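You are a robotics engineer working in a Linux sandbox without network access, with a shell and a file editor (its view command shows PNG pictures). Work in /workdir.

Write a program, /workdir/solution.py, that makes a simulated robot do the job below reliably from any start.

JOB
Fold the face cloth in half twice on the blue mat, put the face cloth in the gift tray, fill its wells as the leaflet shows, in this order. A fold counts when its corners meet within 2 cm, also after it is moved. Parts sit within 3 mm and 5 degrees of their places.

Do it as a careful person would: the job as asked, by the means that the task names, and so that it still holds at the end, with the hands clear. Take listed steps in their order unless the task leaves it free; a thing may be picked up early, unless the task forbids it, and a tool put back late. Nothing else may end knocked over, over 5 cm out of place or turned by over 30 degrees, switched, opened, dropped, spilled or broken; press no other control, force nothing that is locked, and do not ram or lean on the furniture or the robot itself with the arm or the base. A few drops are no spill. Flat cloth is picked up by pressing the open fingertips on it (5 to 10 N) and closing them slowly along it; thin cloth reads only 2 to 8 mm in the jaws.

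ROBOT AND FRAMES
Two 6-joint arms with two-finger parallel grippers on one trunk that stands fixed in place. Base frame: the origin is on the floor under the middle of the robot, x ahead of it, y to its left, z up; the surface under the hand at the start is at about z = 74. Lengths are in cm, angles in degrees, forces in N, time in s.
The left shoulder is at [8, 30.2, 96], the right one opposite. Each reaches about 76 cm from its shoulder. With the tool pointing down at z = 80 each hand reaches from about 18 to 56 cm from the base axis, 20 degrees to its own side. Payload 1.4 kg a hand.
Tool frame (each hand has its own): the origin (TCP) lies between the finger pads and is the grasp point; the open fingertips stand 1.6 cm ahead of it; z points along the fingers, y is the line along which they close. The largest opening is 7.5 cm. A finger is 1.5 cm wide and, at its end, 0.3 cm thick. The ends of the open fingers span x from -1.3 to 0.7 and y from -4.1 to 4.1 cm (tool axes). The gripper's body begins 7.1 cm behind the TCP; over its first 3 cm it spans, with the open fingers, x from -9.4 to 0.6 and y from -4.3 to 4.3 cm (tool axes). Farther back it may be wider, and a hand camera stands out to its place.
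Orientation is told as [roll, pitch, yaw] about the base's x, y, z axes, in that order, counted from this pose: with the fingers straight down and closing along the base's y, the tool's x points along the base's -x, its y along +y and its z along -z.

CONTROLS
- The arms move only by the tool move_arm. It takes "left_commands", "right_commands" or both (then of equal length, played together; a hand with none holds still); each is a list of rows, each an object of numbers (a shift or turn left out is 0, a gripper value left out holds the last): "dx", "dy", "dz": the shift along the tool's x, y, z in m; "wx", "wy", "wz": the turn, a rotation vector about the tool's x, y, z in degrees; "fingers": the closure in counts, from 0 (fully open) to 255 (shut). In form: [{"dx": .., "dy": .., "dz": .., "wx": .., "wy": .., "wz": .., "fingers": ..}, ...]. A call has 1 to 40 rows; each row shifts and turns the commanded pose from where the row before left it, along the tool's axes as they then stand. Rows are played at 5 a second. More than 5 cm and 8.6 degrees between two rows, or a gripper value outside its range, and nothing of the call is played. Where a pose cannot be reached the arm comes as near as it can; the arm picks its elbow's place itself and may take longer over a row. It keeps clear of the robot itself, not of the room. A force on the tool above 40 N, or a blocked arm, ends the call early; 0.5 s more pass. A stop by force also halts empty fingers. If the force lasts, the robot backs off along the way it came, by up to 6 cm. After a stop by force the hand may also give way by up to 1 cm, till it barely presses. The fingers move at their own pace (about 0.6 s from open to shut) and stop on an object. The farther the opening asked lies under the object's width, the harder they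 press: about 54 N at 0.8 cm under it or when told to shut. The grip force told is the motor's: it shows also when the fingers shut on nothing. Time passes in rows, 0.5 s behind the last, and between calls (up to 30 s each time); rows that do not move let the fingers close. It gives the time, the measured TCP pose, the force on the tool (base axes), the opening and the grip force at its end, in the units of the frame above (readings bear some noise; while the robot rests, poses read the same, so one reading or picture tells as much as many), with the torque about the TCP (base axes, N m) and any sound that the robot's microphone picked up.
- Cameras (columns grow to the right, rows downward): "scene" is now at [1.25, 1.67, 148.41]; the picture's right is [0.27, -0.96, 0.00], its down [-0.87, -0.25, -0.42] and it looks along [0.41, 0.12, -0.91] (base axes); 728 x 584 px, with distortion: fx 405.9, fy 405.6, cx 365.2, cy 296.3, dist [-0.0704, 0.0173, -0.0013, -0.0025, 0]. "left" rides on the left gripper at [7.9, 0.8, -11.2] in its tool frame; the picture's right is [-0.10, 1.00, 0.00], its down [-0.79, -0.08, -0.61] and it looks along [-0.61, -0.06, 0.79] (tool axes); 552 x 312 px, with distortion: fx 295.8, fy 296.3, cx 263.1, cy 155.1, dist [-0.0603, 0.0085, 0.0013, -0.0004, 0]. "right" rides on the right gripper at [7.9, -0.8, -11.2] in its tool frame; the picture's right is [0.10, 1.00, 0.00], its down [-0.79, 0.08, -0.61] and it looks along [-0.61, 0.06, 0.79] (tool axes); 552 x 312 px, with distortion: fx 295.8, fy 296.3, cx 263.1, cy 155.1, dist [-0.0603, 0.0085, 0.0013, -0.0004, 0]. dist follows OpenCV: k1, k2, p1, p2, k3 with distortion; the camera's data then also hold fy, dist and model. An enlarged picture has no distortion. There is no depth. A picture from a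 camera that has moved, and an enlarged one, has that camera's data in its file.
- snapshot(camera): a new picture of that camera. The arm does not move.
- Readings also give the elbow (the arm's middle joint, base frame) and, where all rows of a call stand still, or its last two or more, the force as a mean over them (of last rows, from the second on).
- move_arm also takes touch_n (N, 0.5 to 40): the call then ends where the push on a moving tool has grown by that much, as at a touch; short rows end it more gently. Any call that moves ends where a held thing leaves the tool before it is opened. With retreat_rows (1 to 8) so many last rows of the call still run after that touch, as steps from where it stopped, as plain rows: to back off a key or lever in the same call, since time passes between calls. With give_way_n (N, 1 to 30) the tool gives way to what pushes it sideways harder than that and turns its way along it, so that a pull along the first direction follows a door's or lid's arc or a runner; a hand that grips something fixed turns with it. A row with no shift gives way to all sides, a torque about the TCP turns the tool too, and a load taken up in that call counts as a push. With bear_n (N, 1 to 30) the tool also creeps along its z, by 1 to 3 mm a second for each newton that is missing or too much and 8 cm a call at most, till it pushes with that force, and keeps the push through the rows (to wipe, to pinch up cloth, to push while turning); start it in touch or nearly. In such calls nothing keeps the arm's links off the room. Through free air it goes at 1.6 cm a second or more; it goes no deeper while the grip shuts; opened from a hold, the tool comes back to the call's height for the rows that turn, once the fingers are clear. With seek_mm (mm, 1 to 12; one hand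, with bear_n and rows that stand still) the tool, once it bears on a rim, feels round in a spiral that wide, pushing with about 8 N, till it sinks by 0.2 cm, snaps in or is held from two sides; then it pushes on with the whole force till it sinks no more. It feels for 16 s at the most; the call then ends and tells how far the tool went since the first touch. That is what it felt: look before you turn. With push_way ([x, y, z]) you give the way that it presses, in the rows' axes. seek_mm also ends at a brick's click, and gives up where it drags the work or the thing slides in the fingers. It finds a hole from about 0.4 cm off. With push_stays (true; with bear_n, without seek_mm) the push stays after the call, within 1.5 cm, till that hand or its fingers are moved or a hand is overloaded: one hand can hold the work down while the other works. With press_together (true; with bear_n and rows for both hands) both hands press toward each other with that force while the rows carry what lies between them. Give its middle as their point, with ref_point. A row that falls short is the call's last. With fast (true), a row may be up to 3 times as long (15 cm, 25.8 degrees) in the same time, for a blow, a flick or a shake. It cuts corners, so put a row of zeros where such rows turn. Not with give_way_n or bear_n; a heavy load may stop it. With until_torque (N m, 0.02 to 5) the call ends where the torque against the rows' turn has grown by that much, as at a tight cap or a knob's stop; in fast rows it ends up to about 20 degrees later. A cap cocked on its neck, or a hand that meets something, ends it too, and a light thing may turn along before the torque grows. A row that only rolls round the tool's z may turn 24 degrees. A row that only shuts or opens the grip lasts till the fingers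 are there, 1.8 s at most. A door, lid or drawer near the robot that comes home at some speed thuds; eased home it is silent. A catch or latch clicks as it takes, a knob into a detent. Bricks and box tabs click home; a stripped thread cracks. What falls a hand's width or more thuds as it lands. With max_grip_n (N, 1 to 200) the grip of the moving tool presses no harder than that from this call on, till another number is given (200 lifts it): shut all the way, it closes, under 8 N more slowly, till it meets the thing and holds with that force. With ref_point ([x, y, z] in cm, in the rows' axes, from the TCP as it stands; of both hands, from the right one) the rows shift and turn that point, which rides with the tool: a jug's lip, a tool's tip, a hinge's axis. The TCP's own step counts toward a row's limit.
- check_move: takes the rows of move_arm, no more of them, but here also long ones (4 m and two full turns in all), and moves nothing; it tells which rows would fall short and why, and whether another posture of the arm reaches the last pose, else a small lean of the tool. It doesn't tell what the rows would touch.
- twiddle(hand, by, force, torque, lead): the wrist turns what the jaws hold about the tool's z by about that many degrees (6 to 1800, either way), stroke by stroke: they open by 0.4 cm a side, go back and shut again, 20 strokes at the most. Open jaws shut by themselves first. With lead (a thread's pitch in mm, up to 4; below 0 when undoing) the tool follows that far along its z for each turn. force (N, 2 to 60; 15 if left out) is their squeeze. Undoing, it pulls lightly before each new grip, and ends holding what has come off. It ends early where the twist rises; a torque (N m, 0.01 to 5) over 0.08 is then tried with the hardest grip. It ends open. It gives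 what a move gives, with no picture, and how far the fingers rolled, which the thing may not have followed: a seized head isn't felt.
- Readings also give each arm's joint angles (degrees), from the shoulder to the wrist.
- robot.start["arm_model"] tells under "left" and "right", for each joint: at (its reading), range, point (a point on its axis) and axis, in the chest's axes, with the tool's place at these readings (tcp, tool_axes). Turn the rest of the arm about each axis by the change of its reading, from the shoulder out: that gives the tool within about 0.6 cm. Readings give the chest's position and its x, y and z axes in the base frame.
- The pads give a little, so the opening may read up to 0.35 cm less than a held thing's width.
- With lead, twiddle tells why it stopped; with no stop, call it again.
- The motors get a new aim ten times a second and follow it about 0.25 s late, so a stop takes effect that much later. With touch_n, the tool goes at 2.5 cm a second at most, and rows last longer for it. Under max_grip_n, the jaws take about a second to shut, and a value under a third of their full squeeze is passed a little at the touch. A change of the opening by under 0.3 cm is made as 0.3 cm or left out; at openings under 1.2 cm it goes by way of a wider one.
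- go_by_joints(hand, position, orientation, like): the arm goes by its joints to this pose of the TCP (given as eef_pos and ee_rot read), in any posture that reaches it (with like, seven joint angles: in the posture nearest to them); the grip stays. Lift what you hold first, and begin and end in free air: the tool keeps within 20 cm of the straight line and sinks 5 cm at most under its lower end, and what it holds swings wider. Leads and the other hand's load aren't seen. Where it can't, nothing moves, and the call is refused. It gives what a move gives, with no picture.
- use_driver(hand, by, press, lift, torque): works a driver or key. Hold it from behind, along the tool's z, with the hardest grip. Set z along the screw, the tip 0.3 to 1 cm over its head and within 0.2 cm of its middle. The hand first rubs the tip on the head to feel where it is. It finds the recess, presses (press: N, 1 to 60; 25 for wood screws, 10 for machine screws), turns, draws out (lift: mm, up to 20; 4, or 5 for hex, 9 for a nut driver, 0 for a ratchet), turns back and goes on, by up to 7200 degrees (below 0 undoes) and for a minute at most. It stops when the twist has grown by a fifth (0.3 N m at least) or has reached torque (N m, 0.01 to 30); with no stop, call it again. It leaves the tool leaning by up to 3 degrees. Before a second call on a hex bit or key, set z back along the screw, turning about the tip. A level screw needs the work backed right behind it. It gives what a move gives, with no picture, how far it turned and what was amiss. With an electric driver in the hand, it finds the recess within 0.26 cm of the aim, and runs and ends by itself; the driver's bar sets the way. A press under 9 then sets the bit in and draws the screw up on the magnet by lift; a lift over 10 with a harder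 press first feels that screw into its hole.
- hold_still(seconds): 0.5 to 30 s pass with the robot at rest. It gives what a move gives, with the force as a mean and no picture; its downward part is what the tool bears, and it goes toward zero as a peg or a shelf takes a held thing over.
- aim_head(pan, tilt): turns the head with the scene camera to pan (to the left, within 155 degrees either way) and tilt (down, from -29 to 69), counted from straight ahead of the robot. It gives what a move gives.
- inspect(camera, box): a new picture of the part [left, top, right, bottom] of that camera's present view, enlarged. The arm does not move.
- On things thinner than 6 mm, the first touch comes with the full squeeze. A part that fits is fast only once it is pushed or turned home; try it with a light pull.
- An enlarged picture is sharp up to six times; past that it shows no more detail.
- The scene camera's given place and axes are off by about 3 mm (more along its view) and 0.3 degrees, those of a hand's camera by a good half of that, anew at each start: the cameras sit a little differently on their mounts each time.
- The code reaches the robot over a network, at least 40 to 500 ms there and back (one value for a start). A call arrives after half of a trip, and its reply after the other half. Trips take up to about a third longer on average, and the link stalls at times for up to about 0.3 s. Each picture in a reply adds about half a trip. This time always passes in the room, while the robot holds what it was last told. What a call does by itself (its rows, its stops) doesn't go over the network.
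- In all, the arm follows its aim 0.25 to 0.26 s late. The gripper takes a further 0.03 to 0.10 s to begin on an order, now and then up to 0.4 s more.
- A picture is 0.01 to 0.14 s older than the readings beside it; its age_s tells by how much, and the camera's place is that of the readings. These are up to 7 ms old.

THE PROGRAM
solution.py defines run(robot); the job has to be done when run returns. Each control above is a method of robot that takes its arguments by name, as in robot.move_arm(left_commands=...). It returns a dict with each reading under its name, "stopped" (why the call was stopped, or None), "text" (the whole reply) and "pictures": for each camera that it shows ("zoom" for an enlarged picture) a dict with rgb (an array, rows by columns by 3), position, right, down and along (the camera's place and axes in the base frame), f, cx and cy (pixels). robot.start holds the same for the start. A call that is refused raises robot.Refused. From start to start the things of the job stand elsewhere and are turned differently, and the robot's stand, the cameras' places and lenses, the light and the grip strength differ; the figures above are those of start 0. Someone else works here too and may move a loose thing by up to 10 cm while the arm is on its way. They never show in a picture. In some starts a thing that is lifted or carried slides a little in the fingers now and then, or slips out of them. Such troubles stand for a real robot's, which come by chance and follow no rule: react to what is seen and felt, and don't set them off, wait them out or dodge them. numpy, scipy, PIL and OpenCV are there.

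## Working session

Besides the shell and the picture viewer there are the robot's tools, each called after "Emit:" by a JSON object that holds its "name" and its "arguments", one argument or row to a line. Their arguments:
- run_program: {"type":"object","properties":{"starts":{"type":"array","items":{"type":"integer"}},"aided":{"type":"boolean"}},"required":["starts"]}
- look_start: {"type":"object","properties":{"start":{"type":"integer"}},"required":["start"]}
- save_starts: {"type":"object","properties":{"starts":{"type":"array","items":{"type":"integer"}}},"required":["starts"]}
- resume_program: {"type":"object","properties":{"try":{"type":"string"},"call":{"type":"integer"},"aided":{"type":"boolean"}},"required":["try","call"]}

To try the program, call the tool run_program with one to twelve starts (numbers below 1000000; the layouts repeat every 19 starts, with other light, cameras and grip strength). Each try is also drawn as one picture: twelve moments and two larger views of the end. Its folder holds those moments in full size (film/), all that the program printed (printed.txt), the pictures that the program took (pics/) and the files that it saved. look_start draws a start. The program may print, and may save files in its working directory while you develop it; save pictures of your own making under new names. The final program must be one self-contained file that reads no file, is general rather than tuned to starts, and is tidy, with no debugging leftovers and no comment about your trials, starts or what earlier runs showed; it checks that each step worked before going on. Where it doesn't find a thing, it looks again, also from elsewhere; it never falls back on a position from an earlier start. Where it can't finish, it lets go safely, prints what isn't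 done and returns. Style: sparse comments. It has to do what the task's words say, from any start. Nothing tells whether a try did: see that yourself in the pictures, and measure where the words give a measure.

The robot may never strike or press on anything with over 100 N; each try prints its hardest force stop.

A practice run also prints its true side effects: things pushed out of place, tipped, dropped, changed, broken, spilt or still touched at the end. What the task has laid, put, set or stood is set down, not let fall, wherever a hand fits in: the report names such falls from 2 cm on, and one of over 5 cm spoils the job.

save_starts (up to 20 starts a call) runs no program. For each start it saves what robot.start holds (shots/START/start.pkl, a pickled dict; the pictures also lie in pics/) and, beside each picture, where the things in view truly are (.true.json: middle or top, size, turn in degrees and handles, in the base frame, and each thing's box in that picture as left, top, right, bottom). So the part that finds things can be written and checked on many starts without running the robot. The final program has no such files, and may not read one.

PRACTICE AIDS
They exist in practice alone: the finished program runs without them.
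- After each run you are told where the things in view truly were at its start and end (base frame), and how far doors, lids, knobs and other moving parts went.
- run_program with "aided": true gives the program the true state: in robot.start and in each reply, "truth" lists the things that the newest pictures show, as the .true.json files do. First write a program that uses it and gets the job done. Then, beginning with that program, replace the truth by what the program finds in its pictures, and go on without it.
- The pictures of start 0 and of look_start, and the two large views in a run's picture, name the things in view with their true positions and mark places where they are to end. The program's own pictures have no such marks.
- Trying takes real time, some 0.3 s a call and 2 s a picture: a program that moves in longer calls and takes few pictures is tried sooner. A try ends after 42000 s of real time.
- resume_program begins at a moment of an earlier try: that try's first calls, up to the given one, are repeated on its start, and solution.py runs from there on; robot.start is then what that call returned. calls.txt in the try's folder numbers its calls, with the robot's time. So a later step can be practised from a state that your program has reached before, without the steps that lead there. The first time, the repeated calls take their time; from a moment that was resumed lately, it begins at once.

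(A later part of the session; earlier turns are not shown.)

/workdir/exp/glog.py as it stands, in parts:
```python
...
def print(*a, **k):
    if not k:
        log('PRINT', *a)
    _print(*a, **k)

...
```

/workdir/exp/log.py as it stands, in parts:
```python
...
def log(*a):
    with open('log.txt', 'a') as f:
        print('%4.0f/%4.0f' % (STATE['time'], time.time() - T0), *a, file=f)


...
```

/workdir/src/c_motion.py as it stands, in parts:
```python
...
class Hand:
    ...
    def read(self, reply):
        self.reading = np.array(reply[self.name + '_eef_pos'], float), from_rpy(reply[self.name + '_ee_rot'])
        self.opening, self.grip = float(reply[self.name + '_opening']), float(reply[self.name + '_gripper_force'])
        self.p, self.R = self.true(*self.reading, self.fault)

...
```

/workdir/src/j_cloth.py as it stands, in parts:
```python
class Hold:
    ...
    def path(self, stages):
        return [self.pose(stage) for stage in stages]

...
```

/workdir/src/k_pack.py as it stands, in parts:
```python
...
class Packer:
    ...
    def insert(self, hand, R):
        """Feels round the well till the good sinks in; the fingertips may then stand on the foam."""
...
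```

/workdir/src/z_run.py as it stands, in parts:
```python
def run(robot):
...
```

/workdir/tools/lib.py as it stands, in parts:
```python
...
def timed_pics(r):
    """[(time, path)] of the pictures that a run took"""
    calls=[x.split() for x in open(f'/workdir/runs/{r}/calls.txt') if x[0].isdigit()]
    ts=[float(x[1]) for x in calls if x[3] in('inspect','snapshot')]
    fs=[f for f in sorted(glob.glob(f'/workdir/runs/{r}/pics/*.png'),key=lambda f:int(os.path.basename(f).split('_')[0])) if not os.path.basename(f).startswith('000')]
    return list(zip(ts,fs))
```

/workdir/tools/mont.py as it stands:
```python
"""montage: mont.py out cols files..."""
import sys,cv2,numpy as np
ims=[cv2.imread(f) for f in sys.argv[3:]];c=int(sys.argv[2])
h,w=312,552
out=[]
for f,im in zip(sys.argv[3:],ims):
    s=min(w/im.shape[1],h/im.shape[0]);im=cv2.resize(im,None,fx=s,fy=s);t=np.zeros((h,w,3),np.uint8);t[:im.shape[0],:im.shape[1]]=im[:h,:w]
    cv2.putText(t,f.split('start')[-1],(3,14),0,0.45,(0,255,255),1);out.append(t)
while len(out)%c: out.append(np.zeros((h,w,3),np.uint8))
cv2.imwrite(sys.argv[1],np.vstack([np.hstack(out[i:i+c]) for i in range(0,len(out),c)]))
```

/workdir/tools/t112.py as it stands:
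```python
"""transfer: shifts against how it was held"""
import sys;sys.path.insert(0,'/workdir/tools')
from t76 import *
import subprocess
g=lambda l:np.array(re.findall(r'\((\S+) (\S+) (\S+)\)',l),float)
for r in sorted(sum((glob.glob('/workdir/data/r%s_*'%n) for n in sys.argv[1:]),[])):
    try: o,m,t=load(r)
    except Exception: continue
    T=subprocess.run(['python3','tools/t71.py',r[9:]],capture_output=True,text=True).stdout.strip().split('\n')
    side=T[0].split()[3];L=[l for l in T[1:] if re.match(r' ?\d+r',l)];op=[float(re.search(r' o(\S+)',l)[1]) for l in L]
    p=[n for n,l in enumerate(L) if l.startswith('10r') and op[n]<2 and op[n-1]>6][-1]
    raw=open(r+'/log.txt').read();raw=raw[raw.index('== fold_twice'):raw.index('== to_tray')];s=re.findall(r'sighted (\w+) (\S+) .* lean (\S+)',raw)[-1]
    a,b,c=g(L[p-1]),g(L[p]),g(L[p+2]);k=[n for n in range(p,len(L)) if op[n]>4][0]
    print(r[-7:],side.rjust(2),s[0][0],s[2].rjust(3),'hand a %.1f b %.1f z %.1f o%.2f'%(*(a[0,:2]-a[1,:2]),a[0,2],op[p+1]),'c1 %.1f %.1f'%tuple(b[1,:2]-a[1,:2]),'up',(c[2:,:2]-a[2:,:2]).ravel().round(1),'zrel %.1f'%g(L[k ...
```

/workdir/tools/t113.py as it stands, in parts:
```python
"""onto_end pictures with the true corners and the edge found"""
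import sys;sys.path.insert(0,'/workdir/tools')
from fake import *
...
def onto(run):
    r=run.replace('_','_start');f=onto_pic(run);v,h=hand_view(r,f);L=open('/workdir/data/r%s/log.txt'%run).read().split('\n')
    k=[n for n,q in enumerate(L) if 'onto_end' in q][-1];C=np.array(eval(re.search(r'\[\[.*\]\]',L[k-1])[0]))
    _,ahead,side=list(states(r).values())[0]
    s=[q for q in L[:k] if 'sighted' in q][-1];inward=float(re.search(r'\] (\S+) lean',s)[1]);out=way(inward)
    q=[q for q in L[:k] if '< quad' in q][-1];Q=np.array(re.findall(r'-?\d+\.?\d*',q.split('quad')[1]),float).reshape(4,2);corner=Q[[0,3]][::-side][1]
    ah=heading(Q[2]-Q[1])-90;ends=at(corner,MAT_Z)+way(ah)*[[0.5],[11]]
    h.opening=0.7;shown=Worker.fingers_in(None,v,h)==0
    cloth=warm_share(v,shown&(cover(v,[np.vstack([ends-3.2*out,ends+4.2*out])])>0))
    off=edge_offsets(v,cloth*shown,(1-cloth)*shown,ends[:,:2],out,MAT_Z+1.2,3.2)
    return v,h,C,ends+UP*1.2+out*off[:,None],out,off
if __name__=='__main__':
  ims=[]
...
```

View /workdir/pics/a.png

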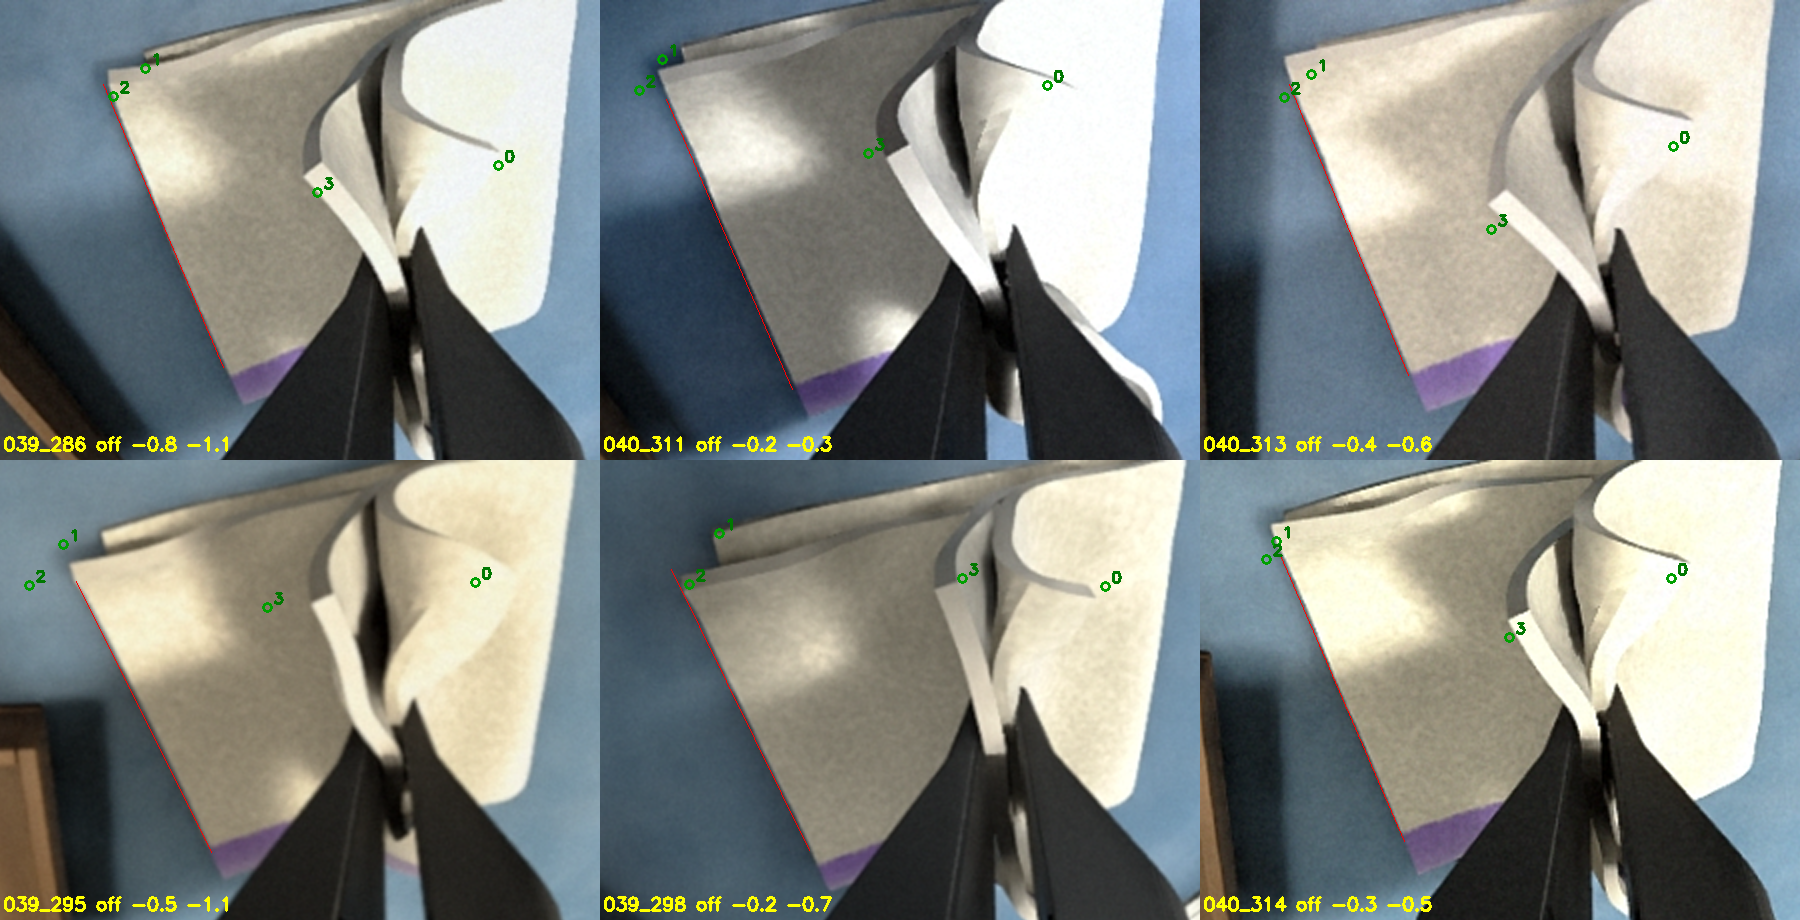

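```bash
cd /workdir; python3 tools/t71.py data/r040_307 data/r040_321 data/r040_305 | cut -c1-130 | grep -v "^ 1r.*o7\.\|o4.0"; python3 tools/t112.py 040 | cut -c1-170
```

```text
# data/r040_307 side 1 [1 2 3 0]
18r r (2.4 -1.6 6.4) o7.50 1(0.0 0.0 0.3) 2(-0.1 1.0 0.8) 3(0.2 1.7 1.5) 0(0.4 0.8 2.9) t77.1
          sighted right 0.08 [27.1  2.3 74. ] -1 lean 0
 7r r (2.4 -1.7 2.8) o7.50 1(0.0 0.0 0.3) 2(-0.1 1.1 0.8) 3(0.3 1.7 1.6) 0(0.6 0.8 3.0) t77.1
 7r r (2.5 -1.7 2.5) o7.50 1(0.0 0.0 0.3) 2(-0.1 1.1 0.9) 3(0.3 1.7 1.6) 0(0.7 0.9 3.0) t77.1
10r r (5.7 -1.5 2.5) o1.50 1(5.6 -0.4 0.6) 2(-0.4 0.8 0.4) 3(-1.2 1.8 2.6) 0(-0.8 1.4 4.7) t79.0
 1r r (5.9 -1.6 3.5) o1.43 1(5.8 -0.4 1.3) 2(-0.4 0.8 1.1) 3(-1.2 1.8 3.3) 0(-0.8 1.4 5.4) t79.7
11r r (11.1 -1.5 15.5) o1.39 1(11.1 -0.6 13.1) 2(-0.2 0.8 12.8) 3(-1.5 1.8 14.9) 0(-1.5 1.5 17.0) t91.6
 1r r (11.1 -1.9 16.6) o1.39 1(11.4 -0.8 14.2) 2(-0.2 0.8 14.0) 3(-1.6 1.9 16.0) 0(-1.6 1.5 18.1) t92.8
15r r (9.4 19.6 16.7) o1.38 1(9.4 20.4 14.5) 2(-0.3 0.7 14.3) 3(-2.0 1.4 16.3) 0(-2.0 1.0 18.4) t93.1
10r r (4.4 18.2 6.5) o1.38 1(4.4 19.2 4.3) 2(-0.3 0.8 4.1) 3(-2.0 1.5 6.1) 0(-2.0 1.1 8.2) t82.9
 7r r (3.5 17.9 5.0) o1.24 1(2.4 18.4 3.2) 2(-0.4 0.8 3.3) 3(-0.4 1.8 5.6) 0(0.9 1.8 7.2) t81.2
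 1r r (2.9 18.2 5.0) o1.24 1(1.8 18.7 3.2) 2(-0.5 0.9 3.3) 3(-0.4 1.8 5.7) 0(1.1 1.8 7.2) t81.2
 1r r (2.7 18.3 4.4) o1.24 1(1.5 18.7 2.6) 2(-0.4 0.9 2.7) 3(-0.3 1.8 5.1) 0(1.2 1.9 6.6) t80.6
 7r r (0.6 17.8 5.0) o5.37 1(-1.7 18.3 0.9) 2(-1.2 0.7 1.8) 3(-0.3 1.6 5.8) 0(0.2 1.0 6.3) t80.3
 5r r (0.7 17.9 10.9) o5.37 1(-1.7 18.4 0.8) 2(-1.2 0.8 0.8) 3(-1.9 1.2 2.4) 0(-1.5 0.4 3.6) t78.1
 1r r (0.7 17.9 11.1) o3.98 1(-1.7 18.4 0.8) 2(-1.2 0.8 0.8) 3(-1.9 1.2 2.4) 0(-1.5 0.4 3.6) t78.1
 1r r (0.7 17.8 12.1) o3.98 1(-1.7 18.4 0.8) 2(-1.2 0.8 0.8) 3(-1.9 1.2 2.4) 0(-1.5 0.4 3.6) t78.1
18r r (-1.3 44.2 23.9) o3.98 1(-1.7 18.4 0.8) 2(-1.2 0.8 0.8) 3(-1.9 1.2 2.4) 0(-1.5 0.4 3.6) t78.1
# data/r040_321 side 1 [1 2 3 0]
33r l (2.6 -4.0 6.3) o7.44 1(0.0 0.0 0.3) 2(-0.3 0.8 1.0) 3(0.2 1.4 1.8) 0(-0.4 0.1 2.3) t77.6
          sighted left 1.15 [33.  14.6 74. ] 4 lean 30
 7r l (1.8 -3.9 2.4) o7.44 1(0.1 0.0 0.3) 2(-0.3 0.9 1.0) 3(0.1 1.4 1.7) 0(-0.4 0.1 2.3) t77.5
 7r l (1.7 -3.8 2.1) o7.44 1(0.1 0.0 0.3) 2(-0.3 0.9 1.0) 3(0.2 1.5 1.8) 0(-0.3 0.2 2.3) t77.4
10r l (5.8 -3.3 2.3) o1.21 1(4.5 -0.4 0.3) 2(0.1 0.8 1.0) 3(0.3 2.2 2.1) 0(0.9 1.2 2.9) t79.0
 1r l (5.4 -3.6 3.2) o1.18 1(4.0 -1.1 1.0) 2(0.1 0.9 1.7) 3(0.4 2.3 2.8) 0(1.0 1.3 3.6) t79.6
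12r l (10.8 -5.0 15.1) o1.18 1(9.5 -2.3 12.5) 2(-0.0 0.9 13.2) 3(0.2 2.4 14.1) 0(0.8 1.5 15.1) t91.5
 1r l (11.4 -4.6 16.3) o1.15 1(10.1 -1.9 13.7) 2(-0.0 0.8 14.4) 3(0.2 2.4 15.3) 0(0.7 1.4 16.3) t92.3
15r l (-0.6 17.7 16.3) o1.15 1(-2.5 19.2 13.4) 2(-0.3 0.9 14.2) 3(-0.4 2.6 15.0) 0(0.2 1.7 16.1) t92.1
10r l (-5.3 16.4 6.0) o1.15 1(-6.9 17.7 3.1) 2(-0.3 0.9 3.8) 3(-0.4 2.6 4.7) 0(0.2 1.7 5.8) t81.7
 7r l (-6.0 16.4 4.5) o1.08 1(-9.1 17.4 2.3) 2(0.3 1.1 3.3) 3(0.5 2.6 4.4) 0(1.8 2.1 5.1) t81.9
 1r l (-7.2 16.3 4.7) o1.08 1(-10.3 17.3 2.7) 2(0.4 1.1 3.7) 3(0.6 2.6 4.8) 0(1.9 2.1 5.4) t82.1
 1r l (-7.4 16.3 4.0) o1.08 1(-10.6 17.2 2.1) 2(0.4 1.0 3.1) 3(0.6 2.5 4.3) 0(1.9 2.1 4.8) t81.6
 7r l (-9.7 15.7 4.7) o5.39 1(-15.0 17.6 0.8) 2(1.3 1.7 1.1) 3(1.3 2.5 1.6) 0(1.0 1.2 2.3) t78.3
 5r l (-9.7 15.7 10.7) o5.39 1(-15.0 17.6 0.8) 2(1.3 1.7 1.1) 3(1.2 2.5 1.6) 0(0.9 1.1 2.3) t78.3
 1r l (-9.7 15.7 10.8) o3.97 1(-15.0 17.6 0.8) 2(1.3 1.7 1.1) 3(1.2 2.5 1.6) 0(0.9 1.1 2.3) t78.3
 1r l (-9.7 15.8 12.0) o3.97 1(-15.0 17.6 0.8) 2(1.3 1.7 1.1) 3(1.2 2.5 1.6) 0(0.9 1.1 2.3) t78.3
39r l (-40.9 -48.6 25.3) o3.97 1(-15.0 17.6 0.8) 2(1.3 1.7 1.1) 3(1.2 2.5 1.6) 0(0.9 1.1 2.3) t78.3
# data/r040_305 side 1 [1 2 3 0]
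18r r (2.1 -1.9 6.4) o7.51 1(0.0 0.0 0.3) 2(-0.5 0.4 0.9) 3(0.5 2.0 1.9) 0(-0.2 -0.6 2.5) t77.6
          sighted right 0.46 [26.8  5.4 74. ] 1 lean 0
 7r r (1.7 -1.9 3.1) o7.51 1(0.0 0.0 0.3) 2(-0.5 0.4 1.0) 3(0.6 2.0 2.0) 0(-0.2 -0.6 2.6) t77.6
 7r r (1.7 -1.9 2.5) o7.49 1(0.0 0.0 0.3) 2(-0.4 0.4 1.0) 3(0.6 2.0 2.0) 0(-0.2 -0.6 2.6) t77.4
10r r (5.1 -1.7 2.6) o1.31 1(5.2 -0.1 1.0) 2(-0.5 -0.2 1.5) 3(-1.0 1.9 3.6) 0(-0.4 -0.4 3.3) t78.7
 1r r (5.1 -1.8 3.3) o1.28 1(5.2 -0.1 1.5) 2(-0.4 -0.2 2.0) 3(-1.0 1.9 4.2) 0(-0.4 -0.4 3.8) t79.2
11r r (10.5 -2.1 15.2) o1.24 1(10.7 -0.6 13.3) 2(-0.4 -0.2 13.7) 3(-1.4 2.0 15.6) 0(-0.8 -0.4 15.5) t91.0
 1r r (10.8 -2.1 16.5) o1.24 1(11.2 -0.4 14.6) 2(-0.4 -0.2 14.9) 3(-1.5 1.9 16.8) 0(-0.9 -0.4 16.8) t92.2
15r r (6.5 21.2 16.7) o1.24 1(6.7 22.6 15.0) 2(-0.4 -0.2 15.4) 3(-1.5 2.0 17.2) 0(-0.9 -0.4 17.2) t92.6
10r r (1.3 21.2 6.4) o1.24 1(1.8 22.8 4.7) 2(-0.4 -0.2 5.1) 3(-1.5 2.0 6.9) 0(-0.9 -0.4 6.9) t82.4
 7r r (1.1 21.1 5.0) o1.13 1(0.8 22.5 3.7) 2(-0.1 -0.2 4.2) 3(0.2 1.9 6.5) 0(0.8 -0.4 6.0) t81.3
 1r r (-0.1 21.4 5.0) o1.13 1(-0.4 22.8 3.7) 2(0.0 -0.2 4.2) 3(0.4 1.9 6.5) 0(0.9 -0.4 6.0) t81.3
 1r r (-0.3 21.5 4.3) o1.13 1(-0.6 23.0 3.1) 2(-0.1 -0.2 3.6) 3(0.3 1.9 5.9) 0(0.9 -0.4 5.4) t80.7
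 7r r (-2.6 21.7 5.1) o5.42 1(-5.6 24.4 0.8) 2(-0.4 -0.3 1.3) 3(0.4 1.1 2.1) 0(1.5 -2.0 6.0) t80.2
 5r r (-2.5 21.7 11.2) o5.42 1(-5.7 24.4 0.8) 2(-0.3 -0.3 1.3) 3(0.4 1.1 2.0) 0(-1.2 -2.0 2.3) t77.9
040_304  1 r   0 hand a 2.3 b -1.4 z 2.4 o1.46 c1 5.7 -0.1 up [-0.4 -0.1 -2.6 -0.8 -2.4 -0.2] zrel 5.0 d [ 0.1 -0.5 -0.3 -0.7  0.2 -0.6]
040_305  1 r   0 hand a 1.7 b -1.9 z 2.5 o1.28 c1 5.2 -0.1 up [ 0.  -0.6 -2.   0.  -0.6  0.2] zrel 5.1 d [ 0.2 -0.7 -0.1 -0.9 -0.9 -1.5]
040_306  1 l   0 hand a 2.5 b -2.8 z 2.2 o1.39 c1 5.2 -0.7 up [ 0.3  0.2 -0.8  0.1 -1.7  0.2] zrel 5.0 d [ 0.2 -0.6  0.1 -0.5  0.3 -0.6]
040_307  1 r   0 hand a 2.5 b -1.7 z 2.5 o1.43 c1 5.6 -0.4 up [-0.1 -0.3 -1.8  0.1 -2.2  0.6] zrel 5.0 d [-0.9  0.  -1.8 -0.1 -1.8 -0.1]
040_308  1 r   0 hand a 1.8 b -3.0 z 2.3 o1.16 c1 3.2 -1.0 up [-0.1  0.1 -0.2  0.2 -0.8  0.9] zrel 5.2 d [ 0.4 -0.3  0.3 -0.5  0.1 -0.5]
040_309  1 l  15 hand a 2.4 b -3.7 z 2.4 o1.16 c1 4.2 -0.7 up [ 0.3  0.2 -0.9  0.5 -1.4  0.9] zrel 4.9 d [ 0.2  0.2 -0.2  0.  -0.7  0.4]
040_310  1 r   0 hand a 1.8 b -3.3 z 2.7 o1.20 c1 4.5 -0.4 up [ 0.  -0.1 -1.2 -0.2 -0.8  0. ] zrel 5.1 d [ 0.1 -0.6  0.1 -0.7 -0.4 -0.8]
040_311  1 r   0 hand a 2.1 b -1.9 z 1.9 o1.20 c1 4.9 -0.6 up [ 0.   0.3 -1.3 -0.2 -1.3  0.3] zrel 5.1 d [-0.1 -0.7 -0.  -0.6  0.2 -0.7]
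040_312  1 r   0 hand a 2.1 b -2.8 z 2.3 o1.16 c1 4.4 -1.0 up [-0.1  0.4 -0.2  0.2 -0.6  0.7] zrel 5.1 d [ 0.3 -0.3 -0.  -0.3 -0.3 -0.6]
040_313  1 l  15 hand a 1.6 b -2.0 z 2.3 o1.40 c1 5.4 -0.3 up [ 0.4  0.3 -0.9  0.2 -0.8  0.4] zrel 4.8 d [ 0.2 -0.3 -0.2 -0.7  0.2 -1.1]
040_314  1 l -15 hand a 1.7 b -4.0 z 2.2 o1.22 c1 3.6 -0.7 up [ 1.   0.3 -0.1  0.8  0.2  1.1] zrel 5.0 d [ 0.7 -0.3  0.4 -0.1  0.7 -0. ]
040_321  1 l  30 hand a 1.6 b -3.8 z 2.1 o1.18 c1 4.4 -0.4 up [0.3 0.  0.  0.9 1.1 1.3] zrel 4.7 d [1.9 0.6 1.5 0.8 1.5 0.8]
```

```bash
cd /workdir; cat > tools/t114.py <<'E'
"""hand pictures before the stack pinch, and the last picture"""
import sys,re;sys.path.insert(0,'/workdir/tools')
from lib import *
def stack_pic(run):
    r=run.replace('_','_start');L=open('/workdir/data/r%s/log.txt'%run).read();L=L[L.index('== fold_twice'):].split('\n')
    t=float([l for l in L if 'sighted' in l][0].split('/')[0])
    return min(((abs(a-t),f) for a,f in timed_pics(r) if 'left' in f or 'right' in f))[1]
if __name__=='__main__':
    R=sys.argv[1:];print(*[stack_pic(r) for r in R],*[timed_pics(r.replace('_','_start'))[-1][1] for r in R])
E
python3 tools/mont.py pics/a.png 3 $(python3 tools/t114.py 040_307 040_321 040_305) $(python3 tools/t114.py 040_304 040_314 040_313 | cut -d' ' -f1-3)
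```

```text
(no output)
```

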